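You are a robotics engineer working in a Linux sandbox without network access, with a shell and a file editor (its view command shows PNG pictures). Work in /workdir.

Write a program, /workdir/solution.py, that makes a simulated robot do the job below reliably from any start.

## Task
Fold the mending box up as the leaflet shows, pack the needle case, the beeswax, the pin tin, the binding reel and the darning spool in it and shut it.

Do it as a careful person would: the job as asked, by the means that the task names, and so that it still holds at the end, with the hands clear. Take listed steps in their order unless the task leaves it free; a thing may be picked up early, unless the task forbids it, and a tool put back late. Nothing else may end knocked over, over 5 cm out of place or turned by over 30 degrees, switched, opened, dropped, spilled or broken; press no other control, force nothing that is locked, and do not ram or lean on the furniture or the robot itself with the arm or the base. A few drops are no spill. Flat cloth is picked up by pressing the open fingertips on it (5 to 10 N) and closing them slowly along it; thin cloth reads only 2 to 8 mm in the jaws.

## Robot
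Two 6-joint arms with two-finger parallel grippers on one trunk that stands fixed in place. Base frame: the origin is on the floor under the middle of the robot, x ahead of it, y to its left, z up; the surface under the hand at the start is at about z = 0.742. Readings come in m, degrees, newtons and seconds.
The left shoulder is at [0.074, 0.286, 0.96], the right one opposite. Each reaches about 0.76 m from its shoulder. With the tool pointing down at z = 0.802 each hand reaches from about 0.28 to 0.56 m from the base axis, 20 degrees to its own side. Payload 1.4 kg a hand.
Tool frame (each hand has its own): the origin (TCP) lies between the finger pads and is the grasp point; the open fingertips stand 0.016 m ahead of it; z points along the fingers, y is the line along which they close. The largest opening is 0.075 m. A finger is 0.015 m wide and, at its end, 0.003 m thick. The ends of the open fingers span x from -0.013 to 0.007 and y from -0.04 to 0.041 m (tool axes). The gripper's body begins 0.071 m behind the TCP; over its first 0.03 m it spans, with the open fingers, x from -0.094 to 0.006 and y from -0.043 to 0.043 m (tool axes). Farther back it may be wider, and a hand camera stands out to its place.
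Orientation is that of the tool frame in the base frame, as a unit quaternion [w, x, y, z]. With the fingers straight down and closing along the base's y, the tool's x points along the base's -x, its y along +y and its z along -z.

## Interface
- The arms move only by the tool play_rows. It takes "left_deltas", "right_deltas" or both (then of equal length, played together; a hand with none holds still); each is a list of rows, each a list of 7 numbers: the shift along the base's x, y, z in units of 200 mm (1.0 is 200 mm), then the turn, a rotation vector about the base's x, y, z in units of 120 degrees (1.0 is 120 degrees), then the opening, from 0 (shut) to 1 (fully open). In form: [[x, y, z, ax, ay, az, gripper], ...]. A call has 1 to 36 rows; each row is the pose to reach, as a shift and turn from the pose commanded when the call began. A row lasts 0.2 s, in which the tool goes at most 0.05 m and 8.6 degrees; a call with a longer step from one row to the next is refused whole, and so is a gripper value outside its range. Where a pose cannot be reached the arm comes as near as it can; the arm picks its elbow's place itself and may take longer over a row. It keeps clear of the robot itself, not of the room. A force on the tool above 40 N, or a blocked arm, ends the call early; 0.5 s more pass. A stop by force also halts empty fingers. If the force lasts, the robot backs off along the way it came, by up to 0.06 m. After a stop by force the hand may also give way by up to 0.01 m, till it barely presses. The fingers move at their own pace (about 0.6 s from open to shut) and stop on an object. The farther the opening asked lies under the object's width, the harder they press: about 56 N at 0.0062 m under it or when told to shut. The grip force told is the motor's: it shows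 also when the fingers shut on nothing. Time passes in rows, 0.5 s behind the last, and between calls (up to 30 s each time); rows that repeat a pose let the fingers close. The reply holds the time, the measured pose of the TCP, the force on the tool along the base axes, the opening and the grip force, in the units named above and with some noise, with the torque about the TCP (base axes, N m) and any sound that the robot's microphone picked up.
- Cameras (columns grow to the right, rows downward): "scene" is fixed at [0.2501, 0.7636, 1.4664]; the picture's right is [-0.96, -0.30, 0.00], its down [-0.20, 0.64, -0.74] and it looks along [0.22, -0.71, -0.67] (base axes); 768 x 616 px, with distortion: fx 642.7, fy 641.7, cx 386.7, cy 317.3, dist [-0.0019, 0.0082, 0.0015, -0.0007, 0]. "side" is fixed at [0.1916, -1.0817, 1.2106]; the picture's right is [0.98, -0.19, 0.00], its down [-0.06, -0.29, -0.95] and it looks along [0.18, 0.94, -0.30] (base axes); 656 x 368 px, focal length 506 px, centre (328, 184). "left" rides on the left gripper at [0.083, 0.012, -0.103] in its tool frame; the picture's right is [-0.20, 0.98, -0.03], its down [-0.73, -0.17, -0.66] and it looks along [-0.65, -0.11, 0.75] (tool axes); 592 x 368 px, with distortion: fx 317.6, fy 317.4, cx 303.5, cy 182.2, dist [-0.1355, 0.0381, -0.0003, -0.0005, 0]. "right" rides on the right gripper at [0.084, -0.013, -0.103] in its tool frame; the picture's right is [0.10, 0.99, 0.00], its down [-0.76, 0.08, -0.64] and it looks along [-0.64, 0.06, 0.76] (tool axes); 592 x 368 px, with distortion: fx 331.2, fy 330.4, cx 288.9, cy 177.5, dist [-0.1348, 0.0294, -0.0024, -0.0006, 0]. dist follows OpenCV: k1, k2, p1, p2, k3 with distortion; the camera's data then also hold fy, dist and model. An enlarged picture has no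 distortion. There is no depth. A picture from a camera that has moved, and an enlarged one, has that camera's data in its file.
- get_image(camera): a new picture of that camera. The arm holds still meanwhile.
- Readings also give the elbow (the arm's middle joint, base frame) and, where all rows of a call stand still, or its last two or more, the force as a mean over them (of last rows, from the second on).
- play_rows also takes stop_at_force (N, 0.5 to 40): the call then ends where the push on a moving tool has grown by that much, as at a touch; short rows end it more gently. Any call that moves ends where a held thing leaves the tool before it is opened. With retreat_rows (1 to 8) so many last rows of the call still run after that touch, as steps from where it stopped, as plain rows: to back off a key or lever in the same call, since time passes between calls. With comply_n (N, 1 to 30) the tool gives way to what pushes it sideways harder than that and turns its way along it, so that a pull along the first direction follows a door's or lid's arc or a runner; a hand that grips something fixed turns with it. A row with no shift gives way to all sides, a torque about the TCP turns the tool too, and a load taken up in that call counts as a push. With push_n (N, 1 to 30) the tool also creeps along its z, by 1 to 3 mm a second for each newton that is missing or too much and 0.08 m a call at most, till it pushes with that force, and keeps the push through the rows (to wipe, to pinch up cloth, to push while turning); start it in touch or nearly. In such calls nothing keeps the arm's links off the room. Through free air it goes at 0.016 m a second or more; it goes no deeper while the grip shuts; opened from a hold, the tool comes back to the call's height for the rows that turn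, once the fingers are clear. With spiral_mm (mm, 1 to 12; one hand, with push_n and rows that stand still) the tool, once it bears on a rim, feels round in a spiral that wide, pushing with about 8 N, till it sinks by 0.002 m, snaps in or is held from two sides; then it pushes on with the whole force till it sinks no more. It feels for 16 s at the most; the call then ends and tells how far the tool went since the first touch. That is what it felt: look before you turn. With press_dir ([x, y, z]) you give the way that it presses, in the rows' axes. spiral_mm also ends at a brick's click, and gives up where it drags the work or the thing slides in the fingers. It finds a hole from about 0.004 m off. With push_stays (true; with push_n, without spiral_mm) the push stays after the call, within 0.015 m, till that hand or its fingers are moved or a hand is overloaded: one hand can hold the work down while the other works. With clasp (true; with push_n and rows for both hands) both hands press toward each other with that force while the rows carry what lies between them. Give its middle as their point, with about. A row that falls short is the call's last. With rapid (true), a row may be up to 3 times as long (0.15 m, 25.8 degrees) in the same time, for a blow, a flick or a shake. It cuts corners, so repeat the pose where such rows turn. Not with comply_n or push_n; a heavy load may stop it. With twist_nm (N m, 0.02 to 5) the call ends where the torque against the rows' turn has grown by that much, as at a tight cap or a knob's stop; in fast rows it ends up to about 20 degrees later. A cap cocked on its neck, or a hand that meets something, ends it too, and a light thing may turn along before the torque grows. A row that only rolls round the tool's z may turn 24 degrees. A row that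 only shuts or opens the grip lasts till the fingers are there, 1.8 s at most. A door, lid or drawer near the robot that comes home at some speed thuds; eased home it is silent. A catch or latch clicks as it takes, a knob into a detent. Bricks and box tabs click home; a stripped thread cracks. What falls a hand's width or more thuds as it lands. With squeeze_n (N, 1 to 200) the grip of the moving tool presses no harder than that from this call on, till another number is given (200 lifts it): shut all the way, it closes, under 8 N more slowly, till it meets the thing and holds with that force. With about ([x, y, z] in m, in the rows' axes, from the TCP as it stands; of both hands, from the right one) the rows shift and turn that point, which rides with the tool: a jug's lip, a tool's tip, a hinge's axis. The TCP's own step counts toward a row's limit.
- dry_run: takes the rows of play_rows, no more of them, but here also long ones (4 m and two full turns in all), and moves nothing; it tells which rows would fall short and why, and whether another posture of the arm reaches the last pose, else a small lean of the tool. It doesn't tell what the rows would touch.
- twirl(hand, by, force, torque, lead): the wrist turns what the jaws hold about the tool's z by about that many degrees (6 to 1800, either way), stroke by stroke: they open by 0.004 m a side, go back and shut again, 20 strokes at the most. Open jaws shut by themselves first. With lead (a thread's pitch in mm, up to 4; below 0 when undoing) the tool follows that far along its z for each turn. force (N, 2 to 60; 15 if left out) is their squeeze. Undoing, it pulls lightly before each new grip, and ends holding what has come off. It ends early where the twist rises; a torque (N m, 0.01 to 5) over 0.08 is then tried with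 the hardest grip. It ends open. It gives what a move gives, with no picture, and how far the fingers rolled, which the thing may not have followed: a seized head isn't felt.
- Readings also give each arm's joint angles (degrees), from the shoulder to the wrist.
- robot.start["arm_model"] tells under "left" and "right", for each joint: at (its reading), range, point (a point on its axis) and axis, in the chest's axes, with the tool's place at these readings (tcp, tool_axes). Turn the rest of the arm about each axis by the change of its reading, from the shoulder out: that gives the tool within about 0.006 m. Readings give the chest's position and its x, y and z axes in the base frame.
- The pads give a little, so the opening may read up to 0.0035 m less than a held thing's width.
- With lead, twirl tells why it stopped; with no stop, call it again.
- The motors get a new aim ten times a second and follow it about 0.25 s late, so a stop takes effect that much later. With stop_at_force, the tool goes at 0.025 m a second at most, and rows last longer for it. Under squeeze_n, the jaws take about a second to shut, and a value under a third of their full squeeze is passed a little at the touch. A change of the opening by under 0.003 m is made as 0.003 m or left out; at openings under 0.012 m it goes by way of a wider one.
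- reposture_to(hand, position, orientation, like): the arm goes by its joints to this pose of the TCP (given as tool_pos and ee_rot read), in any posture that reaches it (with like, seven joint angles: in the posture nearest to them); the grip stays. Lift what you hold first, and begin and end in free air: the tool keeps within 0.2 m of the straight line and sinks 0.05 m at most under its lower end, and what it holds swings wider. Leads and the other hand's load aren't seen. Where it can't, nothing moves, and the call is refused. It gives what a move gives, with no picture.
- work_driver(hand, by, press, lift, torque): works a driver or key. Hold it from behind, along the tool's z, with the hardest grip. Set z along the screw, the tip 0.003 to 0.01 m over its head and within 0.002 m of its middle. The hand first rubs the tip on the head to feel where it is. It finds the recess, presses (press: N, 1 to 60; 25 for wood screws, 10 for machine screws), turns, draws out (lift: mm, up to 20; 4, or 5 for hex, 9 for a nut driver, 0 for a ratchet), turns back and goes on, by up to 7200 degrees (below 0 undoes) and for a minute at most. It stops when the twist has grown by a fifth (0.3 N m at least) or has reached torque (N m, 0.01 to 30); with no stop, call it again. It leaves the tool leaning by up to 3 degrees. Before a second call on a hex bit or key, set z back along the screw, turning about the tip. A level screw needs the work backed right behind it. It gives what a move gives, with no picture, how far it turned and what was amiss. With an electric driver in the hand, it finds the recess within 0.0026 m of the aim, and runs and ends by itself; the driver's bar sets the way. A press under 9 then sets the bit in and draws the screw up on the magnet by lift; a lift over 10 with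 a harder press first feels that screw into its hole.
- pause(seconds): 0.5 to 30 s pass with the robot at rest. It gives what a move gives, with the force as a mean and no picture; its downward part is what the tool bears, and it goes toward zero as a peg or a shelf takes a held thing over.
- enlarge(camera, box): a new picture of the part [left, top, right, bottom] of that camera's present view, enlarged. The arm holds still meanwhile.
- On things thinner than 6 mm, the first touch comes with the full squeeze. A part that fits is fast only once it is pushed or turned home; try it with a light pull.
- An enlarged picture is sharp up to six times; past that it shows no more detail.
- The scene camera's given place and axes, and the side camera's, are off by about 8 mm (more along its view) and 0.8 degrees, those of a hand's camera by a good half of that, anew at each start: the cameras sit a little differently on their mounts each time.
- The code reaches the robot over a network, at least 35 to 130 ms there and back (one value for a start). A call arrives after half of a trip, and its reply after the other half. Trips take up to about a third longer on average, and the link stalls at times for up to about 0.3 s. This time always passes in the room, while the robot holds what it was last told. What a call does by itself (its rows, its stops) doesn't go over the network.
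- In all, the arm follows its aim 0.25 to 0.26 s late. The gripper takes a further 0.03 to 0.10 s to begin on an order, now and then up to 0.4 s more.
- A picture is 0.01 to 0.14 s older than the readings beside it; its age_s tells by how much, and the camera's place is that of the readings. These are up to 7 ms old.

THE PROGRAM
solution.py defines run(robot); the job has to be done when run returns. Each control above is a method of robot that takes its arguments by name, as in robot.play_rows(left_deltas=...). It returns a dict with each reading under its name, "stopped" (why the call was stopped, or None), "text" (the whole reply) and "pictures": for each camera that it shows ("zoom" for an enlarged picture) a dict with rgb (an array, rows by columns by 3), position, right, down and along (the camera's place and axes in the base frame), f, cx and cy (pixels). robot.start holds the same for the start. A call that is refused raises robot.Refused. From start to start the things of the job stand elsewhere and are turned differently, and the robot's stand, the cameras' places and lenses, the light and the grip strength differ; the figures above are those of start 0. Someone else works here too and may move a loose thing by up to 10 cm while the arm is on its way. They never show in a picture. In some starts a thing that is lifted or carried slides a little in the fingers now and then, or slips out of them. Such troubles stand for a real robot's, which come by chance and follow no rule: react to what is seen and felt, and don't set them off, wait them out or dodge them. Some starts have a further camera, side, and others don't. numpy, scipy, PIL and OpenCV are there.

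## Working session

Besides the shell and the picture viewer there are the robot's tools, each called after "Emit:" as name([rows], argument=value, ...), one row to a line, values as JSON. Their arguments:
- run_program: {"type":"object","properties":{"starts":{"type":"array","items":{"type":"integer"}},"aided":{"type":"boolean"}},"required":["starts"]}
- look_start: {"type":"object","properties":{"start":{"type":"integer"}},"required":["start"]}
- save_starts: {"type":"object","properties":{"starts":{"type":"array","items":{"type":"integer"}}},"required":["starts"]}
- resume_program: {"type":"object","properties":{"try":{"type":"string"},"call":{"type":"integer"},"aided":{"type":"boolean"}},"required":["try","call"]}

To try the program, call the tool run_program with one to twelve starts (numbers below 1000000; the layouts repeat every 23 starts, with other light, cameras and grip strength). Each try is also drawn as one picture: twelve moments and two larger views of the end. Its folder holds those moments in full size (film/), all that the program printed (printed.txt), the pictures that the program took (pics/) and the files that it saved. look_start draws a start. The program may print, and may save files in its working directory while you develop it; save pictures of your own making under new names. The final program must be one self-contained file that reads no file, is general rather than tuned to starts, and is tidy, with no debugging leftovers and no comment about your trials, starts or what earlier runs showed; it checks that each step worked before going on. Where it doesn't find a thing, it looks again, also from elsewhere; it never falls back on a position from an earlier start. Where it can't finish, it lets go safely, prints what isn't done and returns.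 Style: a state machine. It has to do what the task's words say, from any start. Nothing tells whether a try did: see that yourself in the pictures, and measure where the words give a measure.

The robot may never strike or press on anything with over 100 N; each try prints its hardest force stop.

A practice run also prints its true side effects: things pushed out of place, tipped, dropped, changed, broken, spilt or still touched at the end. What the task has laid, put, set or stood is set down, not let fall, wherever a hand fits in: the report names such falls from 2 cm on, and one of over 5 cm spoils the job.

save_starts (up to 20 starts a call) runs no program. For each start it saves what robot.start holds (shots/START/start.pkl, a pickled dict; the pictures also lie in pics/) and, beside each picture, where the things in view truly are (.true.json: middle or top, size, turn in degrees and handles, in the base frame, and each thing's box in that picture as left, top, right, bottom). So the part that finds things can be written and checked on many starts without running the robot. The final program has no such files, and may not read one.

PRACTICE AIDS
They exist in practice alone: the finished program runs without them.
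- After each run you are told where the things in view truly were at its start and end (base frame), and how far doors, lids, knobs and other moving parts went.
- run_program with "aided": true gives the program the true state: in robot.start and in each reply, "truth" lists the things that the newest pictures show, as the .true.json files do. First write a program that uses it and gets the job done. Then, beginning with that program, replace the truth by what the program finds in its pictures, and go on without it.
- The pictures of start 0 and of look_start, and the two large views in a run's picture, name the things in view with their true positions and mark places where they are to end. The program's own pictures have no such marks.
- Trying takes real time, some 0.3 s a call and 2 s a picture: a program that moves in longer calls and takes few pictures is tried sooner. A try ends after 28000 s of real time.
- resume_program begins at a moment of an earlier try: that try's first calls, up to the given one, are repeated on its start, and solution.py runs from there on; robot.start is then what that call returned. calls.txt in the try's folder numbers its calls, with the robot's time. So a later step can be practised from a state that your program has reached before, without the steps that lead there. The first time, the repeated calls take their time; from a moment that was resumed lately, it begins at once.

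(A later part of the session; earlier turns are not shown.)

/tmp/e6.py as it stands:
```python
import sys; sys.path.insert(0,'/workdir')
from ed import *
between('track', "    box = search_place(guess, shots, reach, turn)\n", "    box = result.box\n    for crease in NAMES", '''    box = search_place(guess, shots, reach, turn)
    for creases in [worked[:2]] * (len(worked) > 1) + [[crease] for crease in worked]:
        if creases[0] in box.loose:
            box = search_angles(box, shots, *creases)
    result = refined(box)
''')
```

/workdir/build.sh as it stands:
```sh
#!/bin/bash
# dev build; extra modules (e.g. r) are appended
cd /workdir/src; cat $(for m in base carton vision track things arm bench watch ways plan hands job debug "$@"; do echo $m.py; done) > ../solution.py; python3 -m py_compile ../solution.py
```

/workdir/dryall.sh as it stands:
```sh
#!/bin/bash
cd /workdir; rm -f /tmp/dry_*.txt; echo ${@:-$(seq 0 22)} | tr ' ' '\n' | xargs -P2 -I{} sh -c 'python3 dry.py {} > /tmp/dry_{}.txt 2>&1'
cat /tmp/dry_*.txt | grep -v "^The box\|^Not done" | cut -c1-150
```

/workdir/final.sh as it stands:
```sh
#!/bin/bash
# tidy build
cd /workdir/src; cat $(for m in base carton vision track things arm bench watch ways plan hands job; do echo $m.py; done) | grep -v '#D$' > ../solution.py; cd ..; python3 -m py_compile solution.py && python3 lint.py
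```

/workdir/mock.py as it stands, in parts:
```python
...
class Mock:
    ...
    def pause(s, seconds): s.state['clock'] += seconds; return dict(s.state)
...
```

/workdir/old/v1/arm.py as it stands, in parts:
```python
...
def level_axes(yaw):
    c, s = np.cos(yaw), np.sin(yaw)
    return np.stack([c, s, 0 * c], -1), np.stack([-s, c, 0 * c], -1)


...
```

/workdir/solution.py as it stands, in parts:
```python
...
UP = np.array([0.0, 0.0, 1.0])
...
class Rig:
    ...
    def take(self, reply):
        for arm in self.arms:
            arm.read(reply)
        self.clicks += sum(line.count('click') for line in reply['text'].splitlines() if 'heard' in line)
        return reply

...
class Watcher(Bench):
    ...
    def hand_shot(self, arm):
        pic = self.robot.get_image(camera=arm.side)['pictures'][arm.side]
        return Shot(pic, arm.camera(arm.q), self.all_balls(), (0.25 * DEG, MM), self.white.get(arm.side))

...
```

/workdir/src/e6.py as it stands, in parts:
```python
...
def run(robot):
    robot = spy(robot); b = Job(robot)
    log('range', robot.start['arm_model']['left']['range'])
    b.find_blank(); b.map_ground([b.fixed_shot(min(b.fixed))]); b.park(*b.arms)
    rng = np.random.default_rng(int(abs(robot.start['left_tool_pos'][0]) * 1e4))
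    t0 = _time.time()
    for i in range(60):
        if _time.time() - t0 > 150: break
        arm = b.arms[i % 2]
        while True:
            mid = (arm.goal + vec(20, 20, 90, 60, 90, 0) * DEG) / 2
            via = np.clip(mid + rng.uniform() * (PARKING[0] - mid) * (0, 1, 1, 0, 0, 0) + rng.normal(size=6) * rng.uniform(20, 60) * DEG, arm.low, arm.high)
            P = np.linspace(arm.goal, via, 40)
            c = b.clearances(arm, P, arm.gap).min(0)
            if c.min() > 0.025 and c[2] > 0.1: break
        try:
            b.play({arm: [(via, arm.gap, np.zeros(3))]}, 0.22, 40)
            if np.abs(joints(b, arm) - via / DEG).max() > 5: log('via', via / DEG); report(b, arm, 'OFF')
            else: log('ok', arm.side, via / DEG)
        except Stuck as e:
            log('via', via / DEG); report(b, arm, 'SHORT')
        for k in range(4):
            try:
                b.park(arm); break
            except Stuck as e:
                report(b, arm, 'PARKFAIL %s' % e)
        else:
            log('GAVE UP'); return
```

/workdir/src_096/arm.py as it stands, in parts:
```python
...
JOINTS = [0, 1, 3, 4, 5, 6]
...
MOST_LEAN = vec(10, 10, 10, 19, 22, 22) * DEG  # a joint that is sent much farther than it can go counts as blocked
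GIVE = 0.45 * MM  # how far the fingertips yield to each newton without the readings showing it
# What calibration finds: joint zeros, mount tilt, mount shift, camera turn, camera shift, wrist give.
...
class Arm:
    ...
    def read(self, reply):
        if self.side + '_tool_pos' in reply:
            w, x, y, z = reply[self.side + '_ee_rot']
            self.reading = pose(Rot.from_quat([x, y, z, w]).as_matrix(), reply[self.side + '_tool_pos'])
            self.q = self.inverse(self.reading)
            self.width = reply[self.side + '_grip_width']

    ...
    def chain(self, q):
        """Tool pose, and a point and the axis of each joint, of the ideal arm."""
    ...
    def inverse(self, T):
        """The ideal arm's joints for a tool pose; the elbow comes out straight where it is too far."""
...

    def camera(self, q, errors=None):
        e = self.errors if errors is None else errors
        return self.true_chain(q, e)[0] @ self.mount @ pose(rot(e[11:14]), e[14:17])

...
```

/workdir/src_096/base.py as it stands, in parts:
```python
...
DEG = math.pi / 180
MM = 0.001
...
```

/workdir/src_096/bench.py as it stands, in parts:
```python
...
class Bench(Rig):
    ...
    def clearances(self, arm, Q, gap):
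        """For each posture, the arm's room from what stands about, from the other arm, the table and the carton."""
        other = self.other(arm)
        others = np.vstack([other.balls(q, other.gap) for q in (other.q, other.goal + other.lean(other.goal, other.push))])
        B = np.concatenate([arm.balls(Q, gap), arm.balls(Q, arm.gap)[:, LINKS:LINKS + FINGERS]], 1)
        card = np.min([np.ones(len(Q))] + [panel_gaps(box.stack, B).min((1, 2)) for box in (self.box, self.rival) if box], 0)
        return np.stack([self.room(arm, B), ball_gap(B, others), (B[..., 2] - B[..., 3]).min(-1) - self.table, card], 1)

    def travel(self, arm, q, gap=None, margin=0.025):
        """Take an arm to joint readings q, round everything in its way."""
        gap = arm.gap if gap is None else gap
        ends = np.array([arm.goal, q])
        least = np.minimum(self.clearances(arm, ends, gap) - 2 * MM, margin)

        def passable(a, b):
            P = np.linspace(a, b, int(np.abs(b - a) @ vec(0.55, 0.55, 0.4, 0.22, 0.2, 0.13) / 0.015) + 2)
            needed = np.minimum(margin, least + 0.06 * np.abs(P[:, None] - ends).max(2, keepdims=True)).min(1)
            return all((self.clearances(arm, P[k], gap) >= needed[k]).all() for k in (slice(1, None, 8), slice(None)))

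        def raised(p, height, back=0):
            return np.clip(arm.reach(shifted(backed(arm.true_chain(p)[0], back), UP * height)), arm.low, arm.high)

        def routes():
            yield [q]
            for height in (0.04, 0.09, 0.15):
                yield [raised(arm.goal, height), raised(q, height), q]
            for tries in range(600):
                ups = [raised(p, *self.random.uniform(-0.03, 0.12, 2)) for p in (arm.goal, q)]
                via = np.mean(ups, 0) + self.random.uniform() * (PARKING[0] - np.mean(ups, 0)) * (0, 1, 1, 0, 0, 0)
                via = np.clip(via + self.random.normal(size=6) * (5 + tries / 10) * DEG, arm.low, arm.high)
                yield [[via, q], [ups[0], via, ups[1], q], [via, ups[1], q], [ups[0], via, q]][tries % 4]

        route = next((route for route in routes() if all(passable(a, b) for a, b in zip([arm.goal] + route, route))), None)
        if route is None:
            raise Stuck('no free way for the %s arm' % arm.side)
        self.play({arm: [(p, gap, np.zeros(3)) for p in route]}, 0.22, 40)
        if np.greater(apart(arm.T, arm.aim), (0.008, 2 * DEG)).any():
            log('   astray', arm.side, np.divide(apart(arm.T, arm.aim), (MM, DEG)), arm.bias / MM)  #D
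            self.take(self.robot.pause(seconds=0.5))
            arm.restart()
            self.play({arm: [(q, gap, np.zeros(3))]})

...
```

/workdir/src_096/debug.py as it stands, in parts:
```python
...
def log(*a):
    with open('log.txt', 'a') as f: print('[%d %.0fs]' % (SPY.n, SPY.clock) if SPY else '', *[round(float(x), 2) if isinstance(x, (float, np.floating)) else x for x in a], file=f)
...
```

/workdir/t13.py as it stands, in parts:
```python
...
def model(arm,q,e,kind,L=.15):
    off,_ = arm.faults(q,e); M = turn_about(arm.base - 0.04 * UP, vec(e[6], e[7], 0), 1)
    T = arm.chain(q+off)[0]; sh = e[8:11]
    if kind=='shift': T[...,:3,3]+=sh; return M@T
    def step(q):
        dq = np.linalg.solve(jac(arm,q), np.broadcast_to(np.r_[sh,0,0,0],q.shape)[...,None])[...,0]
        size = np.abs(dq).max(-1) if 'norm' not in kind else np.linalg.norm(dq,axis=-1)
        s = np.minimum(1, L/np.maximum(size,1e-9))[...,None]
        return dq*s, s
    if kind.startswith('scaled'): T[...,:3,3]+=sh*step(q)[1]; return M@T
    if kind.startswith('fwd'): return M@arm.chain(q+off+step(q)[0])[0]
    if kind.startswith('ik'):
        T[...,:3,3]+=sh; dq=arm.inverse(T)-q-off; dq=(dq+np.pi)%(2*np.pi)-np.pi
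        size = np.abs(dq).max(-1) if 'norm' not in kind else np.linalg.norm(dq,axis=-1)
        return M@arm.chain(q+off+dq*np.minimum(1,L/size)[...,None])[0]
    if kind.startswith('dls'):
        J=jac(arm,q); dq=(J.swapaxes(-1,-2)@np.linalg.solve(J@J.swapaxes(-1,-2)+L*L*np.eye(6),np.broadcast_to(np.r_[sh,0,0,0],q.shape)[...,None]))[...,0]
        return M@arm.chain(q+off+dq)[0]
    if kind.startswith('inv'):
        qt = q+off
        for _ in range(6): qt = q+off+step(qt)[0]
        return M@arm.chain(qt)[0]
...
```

```bash
cd /workdir && cat dry.py && sed -n 72,100p src/watch.py && nproc && free -g | head -2
```

```text
from dev import *
import dev,tempfile
exec(open('/workdir/mock.py').read(),dev.__dict__)
class Dry(Job):
    def prepare(s):
        import json
        sh=Shot(s.robot.start['pictures']['scene'],balls=s.all_balls()); tr=json.load(open('/workdir/shots/%d/pics/000_scene.true.json'%s.n)); 
        T={}
        for f in glob.glob('/workdir/shots/%d/pics/*.true.json'%s.n):
            j=json.load(open(f)); T.update({t['name']:t for t in (j if isinstance(j,list) else next(v for v in j.values() if isinstance(v,list)))})
        s.box=Carton(true_pose(T['mending box'])); s.table=s.box.T[2,3]-THICK/2
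        sh.slack=np.repeat((.8*DEG,.02),3); sh.T=sh.swing_onto(s.box,3); sh.T=fit(s.box,[sh]).poses[0]; sh.white=sh.card_colour(s.box)
        s.ground=Ground(s.box,[sh]); s.items={k:Item(k,pose(true_pose(T[k])[:3,:3],(*T[k]['centre'][:2],s.table+BOARD))) for k in KINDS}
        s.ground.mark_board(s.items.values()); s.mind(); s.park(*s.arms); s.ready=True
    def glance(s,*a): pass
    def perform(s,plan): s.last=plan; super().perform(plan)
    def survey(s,*w):
        s.park(*s.arms); p=getattr(s,'last',None); s.last=None
        if not p or not w: return
        f=p.step.script
        if f is ear_fold: s.box=s.box.bent(**{w[0]:89})
        if f is side_fold: s.box=s.box.bent(**{w[0]:43 if p.option['angle']<100 else 86})
        if f is rocking: s.box=s.box.bent(**{w[0]:27 if w[0]=='front' else 37 if p.option['angle']>85 else 31})
        if f is edge_fold: s.box=s.box.bent(**{w[0]:60 if w[0]=='flap' else 50 if p.option['angle']<120 else 88})
        if f is carrying and w: s.box=s.box.bent(**{w[0]:87})
        if f is seating: s.clicks=2
        if f is rolling: s.clicks=2*(s.n%2); s.box=s.box.bent(top=81,inner=98)
    def seek_items(s,n): s.park(*s.arms); return []
    def spot_items(s,n,sh,t=()): return []
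    def views_of(s,*a): return []
_save=dev.save
def sv(b,n):
    l=b.__dict__.pop('last',None); _save(b,n); b.last=None
dev.save=sv; dev.check_box=lambda *a:None
dev.find_carton=lambda b,*a:Fit(b,[],[dict(good=np.zeros(1),index=np.zeros(1))],{})
for n in map(int,sys.argv[1:] if __name__=="__main__" else []):
    os.makedirs('/tmp/dry/%d'%n,exist_ok=True); os.chdir('/tmp/dry/%d'%n); os.system('rm -f log.txt')
    m=dev.Mock(pickle.load(open('/workdir/shots/%d/start.pkl'%n,'rb'))); m.Refused=KeyboardInterrupt
    b=Dry(spy(m)); b.n=n; m.adopt(b); t=time.time(); b.run()
    L=open('log.txt').read(); print('#',n,'cpu %.0f sim %.0f'%(time.time()-t,m.state['clock']),'moves',L.count('] place'),'min merit',sorted(float(l.split()[-1]) for l in L.splitlines() if '==' in l)[:3],flush=True)

    def telling_postures(self, arm, count):
        """Postures whose pictures of the blank together tell most about the arm's errors."""
        lens, nudges, offers = Shot(self.lenses[arm.side]), np.diag(ERROR_SPREAD) * 0.01, []
        lens.dark[:] = 0
        back = inv(self.box.T)
        tries = self.random.uniform(vec(-35, 0, 40, -15, 50, -110), vec(85, 80, 140, 82, 130, 110), (60000, 6)) * DEG
        others = self.other(arm).balls(self.other(arm).goal, OPEN)
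        for q, T in zip(tries, arm.chain(tries)[0]):
            x, y, z = apply(back, T[:3, 3])
            short = np.linalg.norm((T[:3, 3] - arm.base)[:2]) - np.linalg.norm((self.box.T[:3, 3] - arm.base)[:2])
            if not 0.075 < z < 0.2 or T[2, 2] > -0.6 or math.hypot(x, y) > 0.27 or short > 0.09:
                continue
            lens.balls = arm.balls(q, OPEN)
            index, flat, U, n, _ = lens.edges(self.box, arm.camera(q))
            if len(U) < 130 or min(self.room(arm, lens.balls), ball_gap(lens.balls, others)) < 0.03:
                continue
            P, tip = self.box.carry(index, flat), apply(arm.true_chain(q)[0], TIP)
            J = np.nan_to_num([((lens.project(P, arm.camera(q, arm.errors + d)) - U) * n).sum(1) * 100 for d in nudges])
            K = np.array([apply(arm.true_chain(q, arm.errors + d)[0], TIP) - tip for d in nudges])
            offers.append((q, J @ J.T / 30, K @ K.T))
            if len(offers) == 120:
                break
        if len(offers) < count:
            raise Stuck('the %s camera gets no good view of the box' % arm.side)
        known, weight, chosen = np.eye(len(nudges)), sum(o[2] for o in offers), []
        for _ in range(count):
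            q, gain, _ = offers.pop(int(np.argmin([np.trace(np.linalg.solve(known + o[1], weight)) for o in offers])))
            known = known + gain
2
               total        used        free      shared  buff/cache   available
Mem:               3           0           3           0           0           3
```

```bash
cd /workdir && python3 - <<'EOF'
import re
def sub(path, old, new):
    s = open(path).read(); assert s.count(old) == 1, (path, old); open(path, 'w').write(s.replace(old, new))
sub('src/arm.py', """            self.q = self.inverse(self.reading)
""", """            fine, rough = self.inverse(self.reading), np.array(reply[self.side + '_joint angles'])[JOINTS] * DEG
            self.q = fine if self.outreach(rough) > OUTREACH / 2 else rough
""")
sub('src/arm.py', """GIVE = 0.45""", """OUTREACH = 0.09  # with the wrist nearer to the shoulder's upright axis, the tool's pose hardly settles the arm's swing
GIVE = 0.45""")
sub('src/arm.py', """    def camera(self, q, errors=None):""", """    def outreach(self, q):
        \"\"\"How far the wrist stands ahead of the shoulder's upright axis.\"\"\"
        return ((self.chain(q)[1][..., 5, :] - self.base) * level_axes(-self.mirror * q[..., 0])[0]).sum(-1)

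    def camera(self, q, errors=None):""")
sub('src/bench.py', """        least = np.minimum(self.clearances(arm, ends, gap) - 2 * MM, margin)
""", """        least = np.minimum(self.clearances(arm, ends, gap) - 2 * MM, margin)
        nearest = min(OUTREACH, arm.outreach(ends).min() - 2 * MM)
""")
sub('src/bench.py', """        route = next((route for route in routes() if all(passable(a, b) for a, b in zip([arm.goal] + route, route))), None)
""", """        outer = (route for route in routes() if arm.outreach(np.linspace([arm.goal] + route[:-1], route, 12)).min() >= nearest)
        outer = counted(outer, self, arm, q, gap, margin)  #D
        route = next((route for route in outer if all(passable(a, b) for a, b in zip([arm.goal] + route, route))), None)
""")
sub('src/bench.py', "for tries in range(600):", "for tries in range(800):")
open('src/debug.py', 'a').write('''
def counted(it, b, arm, q, gap, margin):
    for i, r in enumerate(it):
        if i in (100, 250, 400, 550): log('  route tries', i, arm.side)
        yield r
''')
EOF
cat mock.py; sed -n 1,200p src/bench.py | grep -n "def travel" -A42
```

```text
# kinematic mock robot; exec'd after dev
class Mock:
    Refused = Exception
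    def __init__(s, start):
        s.start = start; s.state = {k: v for k, v in start.items() if k != 'pictures'}; s.state.update(stopped=None, text=''); s.rows = 0; s.bench = None
        s.cmd = {}
        for side in ('left', 'right'):
            w, x, y, z = start[side + '_ee_rot']; s.cmd[side] = pose(Rot.from_quat([x, y, z, w]).as_matrix(), start[side + '_tool_pos'])
    def adopt(s, b):
        s.bench = b
        for a in b.arms: s.cmd[a.side] = a.command.copy(); s.show(a.side, a.reading)
    def show(s, side, T):
        x, y, z, w = Rot.from_matrix(T[:3, :3]).as_quat(); s.state[side + '_ee_rot'] = [w, x, y, z]; s.state[side + '_tool_pos'] = T[:3, 3].tolist()
    def play_rows(s, **kw):
        s.sq = kw.get('squeeze_n', s.__dict__.get('sq'))
        for side in ('left', 'right'):
            rows = kw.get(side + '_deltas')
            if rows:
                assert 1 <= len(rows) <= 36 and np.isfinite(rows).all()
                r = np.array(rows[-1]); T = s.cmd[side]
                s.cmd[side] = T = pose(rot(r[3:6] * 120 * DEG) @ T[:3, :3], T[:3, 3] + r[:3] * 0.2)
                if s.bench: a = getattr(s.bench, side); T = a.chain(a.goal)[0]
                s.show(side, T); s.state[side + '_grip_width'] = max(r[6] * OPEN, {14: 0.03, 6: 0.037}.get(s.__dict__.get('sq'), 0.0085)); n = len(rows)
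        s.state['clock'] += 0.2 * n + 0.6
        return dict(s.state)
    def pause(s, seconds): s.state['clock'] += seconds; return dict(s.state)
    def get_image(s, camera): return dict(s.state, pictures=s.start['pictures'])
    def enlarge(s, camera, box): return dict(s.state, pictures={'zoom': s.start['pictures'][camera]})
70:    def travel(self, arm, q, gap=None, margin=0.025):
71-        """Take an arm to joint readings q, round everything in its way."""
72-        gap = arm.gap if gap is None else gap
73-        ends = np.array([arm.goal, q])
74-        least = np.minimum(self.clearances(arm, ends, gap) - 2 * MM, margin)
75-        nearest = min(OUTREACH, arm.outreach(ends).min() - 2 * MM)
76-
77-        def passable(a, b):
78-            P = np.linspace(a, b, int(np.abs(b - a) @ vec(0.55, 0.55, 0.4, 0.22, 0.2, 0.13) / 0.015) + 2)
79-            needed = np.minimum(margin, least + 0.06 * np.abs(P[:, None] - ends).max(2, keepdims=True)).min(1)
80-            return all((self.clearances(arm, P[k], gap) >= needed[k]).all() for k in (slice(1, None, 8), slice(None)))
81-
82-        def raised(p, height, back=0):
83-            return np.clip(arm.reach(shifted(backed(arm.true_chain(p)[0], back), UP * height)), arm.low, arm.high)
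84-
85-        def routes():
86-            yield [q]
87-            for height in (0.04, 0.09, 0.15):
88-                yield [raised(arm.goal, height), raised(q, height), q]
89-            for tries in range(800):
90-                ups = [raised(p, *self.random.uniform(-0.03, 0.12, 2)) for p in (arm.goal, q)]
91-                via = np.mean(ups, 0) + self.random.uniform() * (PARKING[0] - np.mean(ups, 0)) * (0, 1, 1, 0, 0, 0)
92-                via = np.clip(via + self.random.normal(size=6) * (5 + tries / 10) * DEG, arm.low, arm.high)
93-                yield [[via, q], [ups[0], via, ups[1], q], [via, ups[1], q], [ups[0], via, q]][tries % 4]
94-
95-        outer = (route for route in routes() if arm.outreach(np.linspace([arm.goal] + route[:-1], route, 12)).min() >= nearest)
96-        outer = counted(outer, self, arm, q, gap, margin)  #D
97-        route = next((route for route in outer if all(passable(a, b) for a, b in zip([arm.goal] + route, route))), None)
98-        if route is None:
99-            raise Stuck('no free way for the %s arm' % arm.side)
100-        self.play({arm: [(p, gap, np.zeros(3)) for p in route]}, 0.22, 40)
101-        if np.greater(apart(arm.T, arm.aim), (0.008, 2 * DEG)).any():
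102-            log('   astray', arm.side, np.divide(apart(arm.T, arm.aim), (MM, DEG)), arm.bias / MM)  #D
103-            self.take(self.robot.pause(seconds=0.5))
104-            arm.restart()
105-            self.play({arm: [(q, gap, np.zeros(3))]})
106-
107-    def park(self, *arms, clear_of=()):
108-        """Stand the arms aside where they hide least, clear of each other and of these sets of balls."""
109-        for arm in arms + arms[:-1]:
110-            other = self.other(arm)
111-            balls = np.vstack([other.balls(other.goal, other.gap), *clear_of])
112-            q = max(arm.parking, key=lambda q: min(ball_gap(arm.balls(q, OPEN), balls), 0.06))
```

```bash
cd /workdir && cat dev.py | head -8; ./build.sh && cp solution.py /tmp/dev_build.py; time timeout 560 ./dryall.sh; grep -h "route tries\|STUCK" /tmp/dry/*/log.txt | sed -E 's/^\[[^]]*\]//' | sort | uniq -c; grep -c "route tries" /tmp/dry/*/log.txt | grep -v ":0"
```

```text
import pickle,sys,glob,time,os
MODS='base carton vision track things arm bench watch ways plan hands job debug'.split()
for m in MODS: exec(compile(open(f'/workdir/src/{m}.py').read(),f'/workdir/src/{m}.py','exec'))
np.set_printoptions(linewidth=200,suppress=True,precision=3)
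      1  STUCK fold in the ears there is no room for the hands
real	9m20.009s
user	15m34.851s
sys	0m19.912s
```

```bash
cd /workdir && cp solution_096.py solution.py; pkill -f dry.py; cat /tmp/dry_*.txt | cut -c1-120 | grep -v "^The box"; grep -n "STUCK" /tmp/dry/*/log.txt; ls -la --time-style=full-iso /tmp/dry/*/log.txt | awk '{print $7, $9}' | sort | head -30
```

```text
# 0 cpu 86 sim 1002 moves 9 min merit [0.32, 0.51, 0.51]
# 1 cpu 127 sim 1044 moves 14 min merit [0.01, 0.3, 0.39]
# 2 cpu 100 sim 999 moves 11 min merit [0.31, 0.33, 0.33]
# 3 cpu 114 sim 966 moves 12 min merit [0.41, 0.48, 0.51]
# 4 cpu 150 sim 1084 moves 14 min merit [0.3, 0.54, 0.61]
# 5 cpu 91 sim 994 moves 11 min merit [0.55, 0.61, 0.65]
# 6 cpu 76 sim 961 moves 7 min merit [0.33, 0.52, 0.53]
# 7 cpu 128 sim 988 moves 12 min merit [0.35, 0.51, 0.57]
# 8 cpu 97 sim 974 moves 9 min merit [0.33, 0.34, 0.58]
/tmp/dry/21/log.txt:26:[168 379s] STUCK fold in the ears there is no room for the hands
15:51:42.445600041 /tmp/dry/11/log.txt
15:52:28.157601712 /tmp/dry/12/log.txt
15:53:21.129603648 /tmp/dry/13/log.txt
15:54:09.689605422 /tmp/dry/14/log.txt
15:55:09.221607598 /tmp/dry/15/log.txt
15:56:15.141610008 /tmp/dry/16/log.txt
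15:56:26.221610413 /tmp/dry/17/log.txt
15:57:32.977612852 /tmp/dry/18/log.txt
15:58:21.201614615 /tmp/dry/19/log.txt
15:58:51.941615739 /tmp/dry/20/log.txt
16:00:49.781620046 /tmp/dry/22/log.txt
16:00:52.161620133 /tmp/dry/21/log.txt
20:28:26.771049065 /tmp/dry/44/log.txt
20:45:44.882244858 /tmp/dry/0/log.txt
20:46:26.434246376 /tmp/dry/1/log.txt
20:47:25.342248529 /tmp/dry/2/log.txt
20:48:20.750250555 /tmp/dry/3/log.txt
20:49:52.486253907 /tmp/dry/5/log.txt
20:49:56.090254039 /tmp/dry/4/log.txt
20:51:08.950256702 /tmp/dry/6/log.txt
20:52:04.930258748 /tmp/dry/7/log.txt
20:52:46.874260281 /tmp/dry/8/log.txt
20:53:24.521552791 /tmp/dry/9/log.txt
20:53:35.014262041 /tmp/dry/10/log.txt
```

```bash
cd /workdir && grep -n "self.take(\|\.read(" src/{arm,bench,watch,ways,plan,hands,job}.py && python3 - <<'EOF'
s = open('src/e6.py').read()
s = s.replace("if c.min() > 0.025 and c[2] > 0.1: break", "if c.min() > 0.025 and c[2] > 0.1 and (arm.outreach(P).min() < 0.02 if hard else OUTREACH < arm.outreach(P).min() < 0.14): break")
s = s.replace("        arm = b.arms[i % 2]\n", "        arm = b.arms[i % 2]; hard = i % 4 > 1; log('hard' if hard else 'limit')\n")
s = s.replace("    t0 = _time.time()\n", "    t0 = _time.time(); b.hand_shot(b.left); b.take(robot.pause(seconds=0.5))\n").replace("> 150", "> 130").replace("range(4)", "range(6)")
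open('src/e6.py', 'w').write(s)
EOF
./build.sh e6
```

```text
src/arm.py:47:        self.read(start)
src/arm.py:205:            arm.read(reply)
src/arm.py:233:        reply = self.take(self.robot.play_rows(**deltas, **options))
src/bench.py:103:            self.take(self.robot.pause(seconds=0.5))
src/hands.py:122:            self.take(self.robot.pause(seconds=0.8))
src/hands.py:158:                    self.take(self.robot.pause(seconds=1))
src/hands.py:176:                    self.take(self.robot.pause(seconds=step.dwell))
src/hands.py:253:        self.take(self.robot.pause(seconds=1))
src/hands.py:323:        self.take(self.robot.pause(seconds=8))
```

Emit:
run_program(starts=[2,3,4,6], aided=true)

```text
start 2: the program ran to its end; ended at 205 s after 62 calls; force stops 0; side effects: none; picture: runs/100_start2/film.png
truly, at the start (base frame, m): mending box middle [0.414, 0.161, 0.747], turned -82.0 degrees; needle case middle [0.581, -0.021, 0.763], turned 46.0 degrees; mending box inside top [0.416, 0.161, 0.749], turned -82.0 degrees; beeswax middle [0.478, -0.058, 0.764], turned -92.0 degrees; pin tin middle [0.568, -0.206, 0.764], turned -148.0 degrees; binding reel middle [0.56, -0.127, 0.764], turned -40.0 degrees; darning spool middle [0.475, -0.13, 0.768], turned 173.0 degrees; mending box front wall middle [0.317, 0.147, 0.747], turned to -0.0 degrees (shut 90.0, open 0.0); mending box wall top middle [0.292, 0.144, 0.747], turned to -0.0 degrees (shut 90.0, open 0.0); mending box inner wall middle [0.268, 0.14, 0.747], turned to -0.0 degrees (shut 90.0, open 0.0); mending box right front ear middle [0.331, 0.035, 0.747], turned to -0.0 degrees (shut 90.0, open 0.0); mending box left front ear middle [0.299, 0.259, 0.747], turned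 to -0.0 degrees (shut 90.0, open 0.0); mending box right side middle [0.43, 0.049, 0.747], turned to 0.0 degrees (shut 90.0, open 0.0); mending box left side middle [0.398, 0.273, 0.747], turned to 0.0 degrees (shut 90.0, open 0.0); mending box back wall middle [0.511, 0.175, 0.747], turned to -0.0 degrees (shut 90.0, open 0.0); mending box right back ear middle [0.527, 0.063, 0.747], turned to 0.0 degrees (shut 90.0, open 0.0)
truly, at the end (base frame, m): mending box middle [0.414, 0.161, 0.747], turned -82.0 degrees; needle case middle [0.581, -0.021, 0.763], turned 46.0 degrees; mending box inside top [0.416, 0.161, 0.749], turned -82.0 degrees; beeswax middle [0.478, -0.058, 0.764], turned -92.0 degrees; pin tin middle [0.568, -0.206, 0.764], turned -148.0 degrees; binding reel middle [0.56, -0.127, 0.764], turned -40.0 degrees; darning spool middle [0.475, -0.13, 0.768], turned 173.0 degrees; mending box left front ear middle [0.299, 0.259, 0.747], turned to -0.0 degrees (shut 90.0, open 0.0); mending box left side middle [0.398, 0.273, 0.747], turned to 0.0 degrees (shut 90.0, open 0.0); mending box inner wall middle [0.268, 0.14, 0.747], turned to -0.0 degrees (shut 90.0, open 0.0); mending box wall top middle [0.292, 0.144, 0.747], turned to -0.0 degrees (shut 90.0, open 0.0); mending box front wall middle [0.317, 0.147, 0.747], turned to -0.0 degrees (shut 90.0, open 0.0); mending box left back ear middle [0.495, 0.287, 0.747], turned to 0.0 degrees (shut 90.0, open 0.0)
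truly, parts that move: mending box front wall turns from 90 (shut) to 0 (open) degrees: -0 at the start, -0 to -0 on the way, -0 at the end; mending box wall top turns from 90 (shut) to 0 (open) degrees: -0 at the start, -0 to -0 on the way, -0 at the end; mending box inner wall turns from 90 (shut) to 0 (open) degrees: -0 at the start, -0 to -0 on the way, -0 at the end; mending box right front ear turns from 90 (shut) to 0 (open) degrees: -0 at the start, -0 to -0 on the way, -0 at the end; mending box left front ear turns from 90 (shut) to 0 (open) degrees: -0 at the start, -0 to -0 on the way, -0 at the end; mending box right side turns from 90 (shut) to 0 (open) degrees: 0 at the start, 0 to 0 on the way, 0 at the end; mending box left side turns from 90 (shut) to 0 (open) degrees: 0 at the start, 0 to 0 on the way, 0 at the end; mending box back wall turns from 90 (shut) to 0 (open) degrees: -0 at the start, -0 to -0 on the way, -0 at the end

start 3: the program ran to its end; ended at 203 s after 68 calls; force stops 0; side effects: none; picture: runs/100_start3/film.png
truly, at the start (base frame, m): mending box middle [0.521, 0.168, 0.736], turned 2.0 degrees; needle case middle [0.527, -0.095, 0.752], turned 167.0 degrees; mending box inside top [0.521, 0.17, 0.737], turned 2.0 degrees; beeswax middle [0.573, -0.188, 0.754], turned -68.0 degrees; pin tin middle [0.375, -0.163, 0.754], turned -6.0 degrees; binding reel middle [0.472, -0.232, 0.753], turned 135.0 degrees; darning spool middle [0.439, -0.115, 0.759], turned -66.0 degrees; notions board middle [0.486, -0.16, 0.739], turned 91.0 degrees; mending box left front ear middle [0.412, 0.063, 0.736], turned to -0.0 degrees (shut 90.0, open 0.0); mending box left side middle [0.407, 0.164, 0.736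], turned to 0.0 degrees (shut 90.0, open 0.0); mending box inner wall middle [0.526, 0.021, 0.736], turned to 0.0 degrees (shut 90.0, open 0.0); mending box wall top middle [0.526, 0.045, 0.736], turned to -0.0 degrees (shut 90.0, open 0.0); mending box left back ear middle [0.404, 0.261, 0.736], turned to 0.0 degrees (shut 90.0, open 0.0); mending box front wall middle [0.525, 0.07, 0.736], turned to -0.0 degrees (shut 90.0, open 0.0); mending box left lid wing middle [0.41, 0.358, 0.736], turned to 0.0 degrees (shut 90.0, open 0.0); mending box back wall middle [0.517, 0.266, 0.736], turned to -0.0 degrees (shut 90.0, open 0.0)
truly, at the end (base frame, m): mending box middle [0.521, 0.168, 0.736], turned 2.0 degrees; needle case middle [0.527, -0.095, 0.752], turned 167.0 degrees; mending box inside top [0.521, 0.17, 0.737], turned 2.0 degrees; beeswax middle [0.573, -0.188, 0.754], turned -68.0 degrees; pin tin middle [0.375, -0.163, 0.754], turned -6.0 degrees; binding reel middle [0.472, -0.232, 0.753], turned 135.0 degrees; darning spool middle [0.439, -0.115, 0.759], turned -66.0 degrees; mending box left back ear middle [0.404, 0.261, 0.736], turned to 0.0 degrees (shut 90.0, open 0.0); mending box left side middle [0.407, 0.164, 0.736], turned to 0.0 degrees (shut 90.0, open 0.0); mending box left lid wing middle [0.41, 0.358, 0.736], turned to 0.0 degrees (shut 90.0, open 0.0); mending box left front ear middle [0.412, 0.063, 0.736], turned to -0.0 degrees (shut 90.0, open 0.0); mending box back wall middle [0.517, 0.266, 0.736], turned to -0.0 degrees (shut 90.0, open 0.0); mending box lid middle [0.513, 0.359, 0.736], turned to 0.0 degrees (shut 90.0, open 0.0); mending box front wall middle [0.525, 0.07, 0.736], turned to -0.0 degrees (shut 90.0, open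 0.0)
truly, parts that move: mending box left front ear turns from 90 (shut) to 0 (open) degrees: -0 at the start, -0 to -0 on the way, -0 at the end; mending box left side turns from 90 (shut) to 0 (open) degrees: 0 at the start, 0 to 0 on the way, 0 at the end; mending box inner wall turns from 90 (shut) to 0 (open) degrees: 0 at the start, 0 to 0 on the way, 0 at the end; mending box wall top turns from 90 (shut) to 0 (open) degrees: -0 at the start, -0 to -0 on the way, -0 at the end; mending box left back ear turns from 90 (shut) to 0 (open) degrees: 0 at the start, 0 to 0 on the way, 0 at the end; mending box front wall turns from 90 (shut) to 0 (open) degrees: -0 at the start, -0 to -0 on the way, -0 at the end; mending box left lid wing turns from 90 (shut) to 0 (open) degrees: 0 at the start, 0 to 0 on the way, 0 at the end; mending box back wall turns from 90 (shut) to 0 (open) degrees: -0 at the start, -0 to -0 on the way, -0 at the end

start 4: the program ran to its end; ended at 207 s after 72 calls; force stops 0; side effects: none; picture: runs/100_start4/film.png
truly, at the start (base frame, m): mending box middle [0.367, 0.273, 0.735], turned 1.0 degrees; needle case middle [0.273, -0.091, 0.752], turned 73.0 degrees; mending box inside top [0.367, 0.275, 0.737], turned 1.0 degrees; beeswax middle [0.277, -0.023, 0.753], turned -98.0 degrees; pin tin middle [0.341, -0.011, 0.753], turned 164.0 degrees; binding reel middle [0.41, -0.056, 0.752], turned 134.0 degrees; darning spool middle [0.352, -0.092, 0.757], turned -117.0 degrees; notions board middle [0.332, -0.057, 0.738], turned -95.0 degrees; mending box front wall middle [0.369, 0.175, 0.735], turned to -0.0 degrees (shut 90.0, open 0.0); mending box wall top middle [0.369, 0.15, 0.735],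 turned to -0.0 degrees (shut 90.0, open 0.0); mending box inner wall middle [0.37, 0.126, 0.735], turned to 0.0 degrees (shut 90.0, open 0.0); mending box right front ear middle [0.482, 0.175, 0.735], turned to -0.0 degrees (shut 90.0, open 0.0); mending box left front ear middle [0.256, 0.171, 0.735], turned to -0.0 degrees (shut 90.0, open 0.0); mending box right side middle [0.481, 0.275, 0.735], turned to 0.0 degrees (shut 90.0, open 0.0); mending box left side middle [0.254, 0.272, 0.735], turned to 0.0 degrees (shut 90.0, open 0.0); mending box back wall middle [0.366, 0.372, 0.735], turned to -0.0 degrees (shut 90.0, open 0.0)
truly, at the end (base frame, m): mending box middle [0.367, 0.273, 0.735], turned 1.0 degrees; needle case middle [0.273, -0.091, 0.752], turned 73.0 degrees; mending box inside top [0.367, 0.275, 0.737], turned 1.0 degrees; beeswax middle [0.277, -0.023, 0.753], turned -98.0 degrees; pin tin middle [0.341, -0.011, 0.753], turned 164.0 degrees; binding reel middle [0.41, -0.056, 0.752], turned 134.0 degrees; darning spool middle [0.352, -0.092, 0.757], turned -117.0 degrees; mending box left lid wing middle [0.261, 0.466, 0.735], turned to 0.0 degrees (shut 90.0, open 0.0); mending box left back ear middle [0.253, 0.369, 0.735], turned to 0.0 degrees (shut 90.0, open 0.0); mending box left side middle [0.254, 0.272, 0.735], turned to 0.0 degrees (shut 90.0, open 0.0); mending box lid middle [0.365, 0.465, 0.735], turned to 0.0 degrees (shut 90.0, open 0.0); mending box lid flap middle [0.363, 0.553, 0.735], turned to 0.0 degrees (shut 90.0, open 0.0); mending box back wall middle [0.366, 0.372, 0.735], turned to -0.0 degrees (shut 90.0, open 0.0)
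truly, parts that move: mending box front wall turns from 90 (shut) to 0 (open) degrees: -0 at the start, -0 to -0 on the way, -0 at the end; mending box wall top turns from 90 (shut) to 0 (open) degrees: -0 at the start, -0 to -0 on the way, -0 at the end; mending box inner wall turns from 90 (shut) to 0 (open) degrees: 0 at the start, 0 to 0 on the way, 0 at the end; mending box right front ear turns from 90 (shut) to 0 (open) degrees: -0 at the start, -0 to -0 on the way, -0 at the end; mending box left front ear turns from 90 (shut) to 0 (open) degrees: -0 at the start, -0 to -0 on the way, -0 at the end; mending box right side turns from 90 (shut) to 0 (open) degrees: 0 at the start, 0 to 0 on the way, 0 at the end; mending box left side turns from 90 (shut) to 0 (open) degrees: 0 at the start, 0 to 0 on the way, 0 at the end; mending box back wall turns from 90 (shut) to 0 (open) degrees: -0 at the start, -0 to -0 on the way, -0 at the end

start 6: the program ran to its end; ended at 205 s after 64 calls; force stops 0; side effects: none; picture: runs/100_start6/film.png
truly, at the start (base frame, m): mending box middle [0.344, 0.243, 0.74], turned -102.0 degrees; needle case middle [0.4, -0.188, 0.756], turned -132.0 degrees; mending box inside top [0.346, 0.243, 0.742], turned -102.0 degrees; beeswax middle [0.408, -0.084, 0.757], turned 165.0 degrees; pin tin middle [0.487, -0.129, 0.758], turned 168.0 degrees; binding reel middle [0.539, -0.154, 0.758], turned -106.0 degrees; darning spool middle [0.471, -0.178, 0.763], turned -79.0 degrees; mending box back wall middle [0.44, 0.223, 0.74], turned to -0.0 degrees (shut 90.0, open 0.0); notions board middle [0.458, -0.152, 0.743], turned -99.0 degrees; mending box right side middle [0.32, 0.133, 0.74],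 turned to 0.0 degrees (shut 90.0, open 0.0); mending box right back ear middle [0.416, 0.112, 0.74], turned to 0.0 degrees (shut 90.0, open 0.0); mending box left side middle [0.368, 0.354, 0.74], turned to 0.0 degrees (shut 90.0, open 0.0); mending box left back ear middle [0.464, 0.333, 0.74], turned to 0.0 degrees (shut 90.0, open 0.0); mending box front wall middle [0.248, 0.264, 0.74], turned to -0.0 degrees (shut 90.0, open 0.0); mending box lid middle [0.531, 0.203, 0.74], turned to 0.0 degrees (shut 90.0, open 0.0); mending box wall top middle [0.224, 0.27, 0.74], turned to -0.0 degrees (shut 90.0, open 0.0)
truly, at the end (base frame, m): mending box middle [0.344, 0.243, 0.74], turned -102.0 degrees; needle case middle [0.4, -0.188, 0.756], turned -132.0 degrees; mending box inside top [0.346, 0.243, 0.742], turned -102.0 degrees; beeswax middle [0.408, -0.084, 0.757], turned 165.0 degrees; pin tin middle [0.487, -0.129, 0.758], turned 168.0 degrees; binding reel middle [0.539, -0.154, 0.758], turned -106.0 degrees; darning spool middle [0.471, -0.178, 0.763], turned -79.0 degrees; mending box left front ear middle [0.27, 0.375, 0.74], turned to -0.0 degrees (shut 90.0, open 0.0); mending box inner wall middle [0.2, 0.275, 0.74], turned to 0.0 degrees (shut 90.0, open 0.0); mending box wall top middle [0.224, 0.27, 0.74], turned to -0.0 degrees (shut 90.0, open 0.0); mending box front wall middle [0.248, 0.264, 0.74], turned to -0.0 degrees (shut 90.0, open 0.0); mending box left side middle [0.368, 0.354, 0.74], turned to 0.0 degrees (shut 90.0, open 0.0); mending box right front ear middle [0.222, 0.154, 0.74], turned to -0.0 degrees (shut 90.0, open 0.0); mending box left back ear middle [0.464, 0.333, 0.74], turned to 0.0 degrees (shut 90.0, open 0.0);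 mending box back wall middle [0.44, 0.223, 0.74], turned to -0.0 degrees (shut 90.0, open 0.0); mending box right side middle [0.32, 0.133, 0.74], turned to 0.0 degrees (shut 90.0, open 0.0)
truly, parts that move: mending box back wall turns from 90 (shut) to 0 (open) degrees: -0 at the start, -0 to -0 on the way, -0 at the end; mending box right side turns from 90 (shut) to 0 (open) degrees: 0 at the start, 0 to 0 on the way, 0 at the end; mending box right back ear turns from 90 (shut) to 0 (open) degrees: 0 at the start, 0 to 0 on the way, 0 at the end; mending box left side turns from 90 (shut) to 0 (open) degrees: 0 at the start, 0 to 0 on the way, 0 at the end; mending box left back ear turns from 90 (shut) to 0 (open) degrees: 0 at the start, 0 to 0 on the way, 0 at the end; mending box front wall turns from 90 (shut) to 0 (open) degrees: -0 at the start, -0 to -0 on the way, -0 at the end; mending box lid turns from 90 (shut) to 0 (open) degrees: 0 at the start, 0 to 0 on the way, 0 at the end; mending box wall top turns from 90 (shut) to 0 (open) degrees: -0 at the start, -0 to -0 on the way, -0 at the end
```

```bash
cd /workdir && cp solution_096.py solution.py; python3 - <<'EOF'
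import glob, re, collections
c = collections.Counter()
for f in sorted(glob.glob('runs/100_start*/log.txt')):
    t = open(f).read()
    for part in re.split(r'\] (?=hard\n|limit\n)', t)[1:]:
        k = part.split('\n')[0]
        key = (k, 'short' if 'SHORT' in part else 'off' if 'OFF' in part else 'ok', part.count('PARKFAIL'), 'GAVE UP' in part)
        c[key] += 1
        if k == 'limit' and key[1:] != ('ok', 0, False) or key[2] > 1: print(f, part.replace('out of reach, approached as far as the arm can', '')[:1200])
for k in sorted(c): print(k, c[k])
EOF
```

```text
runs/100_start6/log.txt hard
[49 148s] ok right [-20.65 -86.5  139.46 -22.79  23.15  17.  ]
[50 150s]   REPLY ["right hand : row 4 (row 4: the arm can't take that pose from this posture; short by 0.015 m and 4.0 degrees)"]
[50 150s] PARKFAIL the right hand fell short right mine [-13.5 -76.3 131.5   6.4  46.6   0.6] read [-13.5 -76.3 131.5   6.4  46.6   0.6] tcp [ 0.21 -0.22  1.27] room [ 84.98 391.39 171.34 461.57]
[51 151s]   REPLY ["right hand : row 1 (row 1: the arm can't take that pose from this posture; short by 0.02 m and 5.0 degrees)"]
[51 151s] PARKFAIL the right hand fell short right mine [-14.3 -75.4 131.2   6.9  47.8   0.8] read [-14.3 -75.4 131.2   6.9  47.8   0.8] tcp [ 0.21 -0.22  1.26] room [ 87.4  396.78 171.34 461.82]
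[52 155s
('hard', 'off', 0, False) 5
('hard', 'ok', 0, False) 36
('hard', 'ok', 1, False) 2
('hard', 'ok', 2, False) 1
('hard', 'short', 0, False) 8
('limit', 'ok', 0, False) 59
```

```bash
cd /workdir && ./final.sh && cp solution.py solution_101.py && rm -rf src_101 && cp -r src src_101 && diff solution_096.py solution.py; grep -nE "log\(|pickle|open\(|SPY|#D" solution.py
```

```text
2522 lines; longest 140 ; >140: 0
WORD start  1546 start = P[(P @ (R[:, 2] + ahead / 3)).argmax()]
WORD start  1547 P = P[(start - P) @ inward < depth] - start
WORD start  1548 return pose(R, edge + depth * inward - start - (P @ ahead).max() * ahead)
WORD start  1937 node = start = np.unravel_index(np.linalg.norm((PLACES - here) / (0.02, 0.02, 7.5), axis=3).argmin()
WORD start  1955 route = [places[node]] if best > -0.8 and node == start and math.dist(places[node], here) > 4 * MM e
775a776
> OUTREACH = 0.09  # with the wrist nearer to the shoulder's upright axis, the tool's pose hardly settles the arm's swing
818c819,820
<             self.q = self.inverse(self.reading)
---
>             fine, rough = self.inverse(self.reading), np.array(reply[self.side + '_joint angles'])[JOINTS] * DEG
>             self.q = fine if self.outreach(rough) > OUTREACH / 2 else rough
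891a894,897
>     def outreach(self, q):
>         """How far the wrist stands ahead of the shoulder's upright axis."""
>         return ((self.chain(q)[1][..., 5, :] - self.base) * level_axes(-self.mirror * q[..., 0])[0]).sum(-1)
> 
1131a1138
>         nearest = min(OUTREACH, arm.outreach(ends).min() - 2 * MM)
1145c1152
<             for tries in range(600):
---
>             for tries in range(800):
1151c1158,1159
<         route = next((route for route in routes() if all(passable(a, b) for a, b in zip([arm.goal] + route, route))), None)
---
>         outer = (route for route in routes() if arm.outreach(np.linspace([arm.goal] + route[:-1], route, 12)).min() >= nearest)
>         route = next((route for route in outer if all(passable(a, b) for a, b in zip([arm.goal] + route, route))), None)
397:        L = cv2.GaussianBlur(np.log(self.colour + 12), (0, 0), 1.6)
409:        b = cv2.GaussianBlur(np.log(self.pale + 12), (0, 0), 3)
477:    b = cv2.GaussianBlur(np.log(sample(shot.pale, U) + 12), (0, 0), 1.5)
613:            L = np.log((sample(shot.colour, shot.project(P)) + 5) / (shot.white + 5))
1185:        cost = 3 * np.abs(np.log(far / distance)) + 2 * np.linalg.norm(toward - wish, axis=1) + 0.4 * np.abs(Q - arm.goal).max(1)
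```

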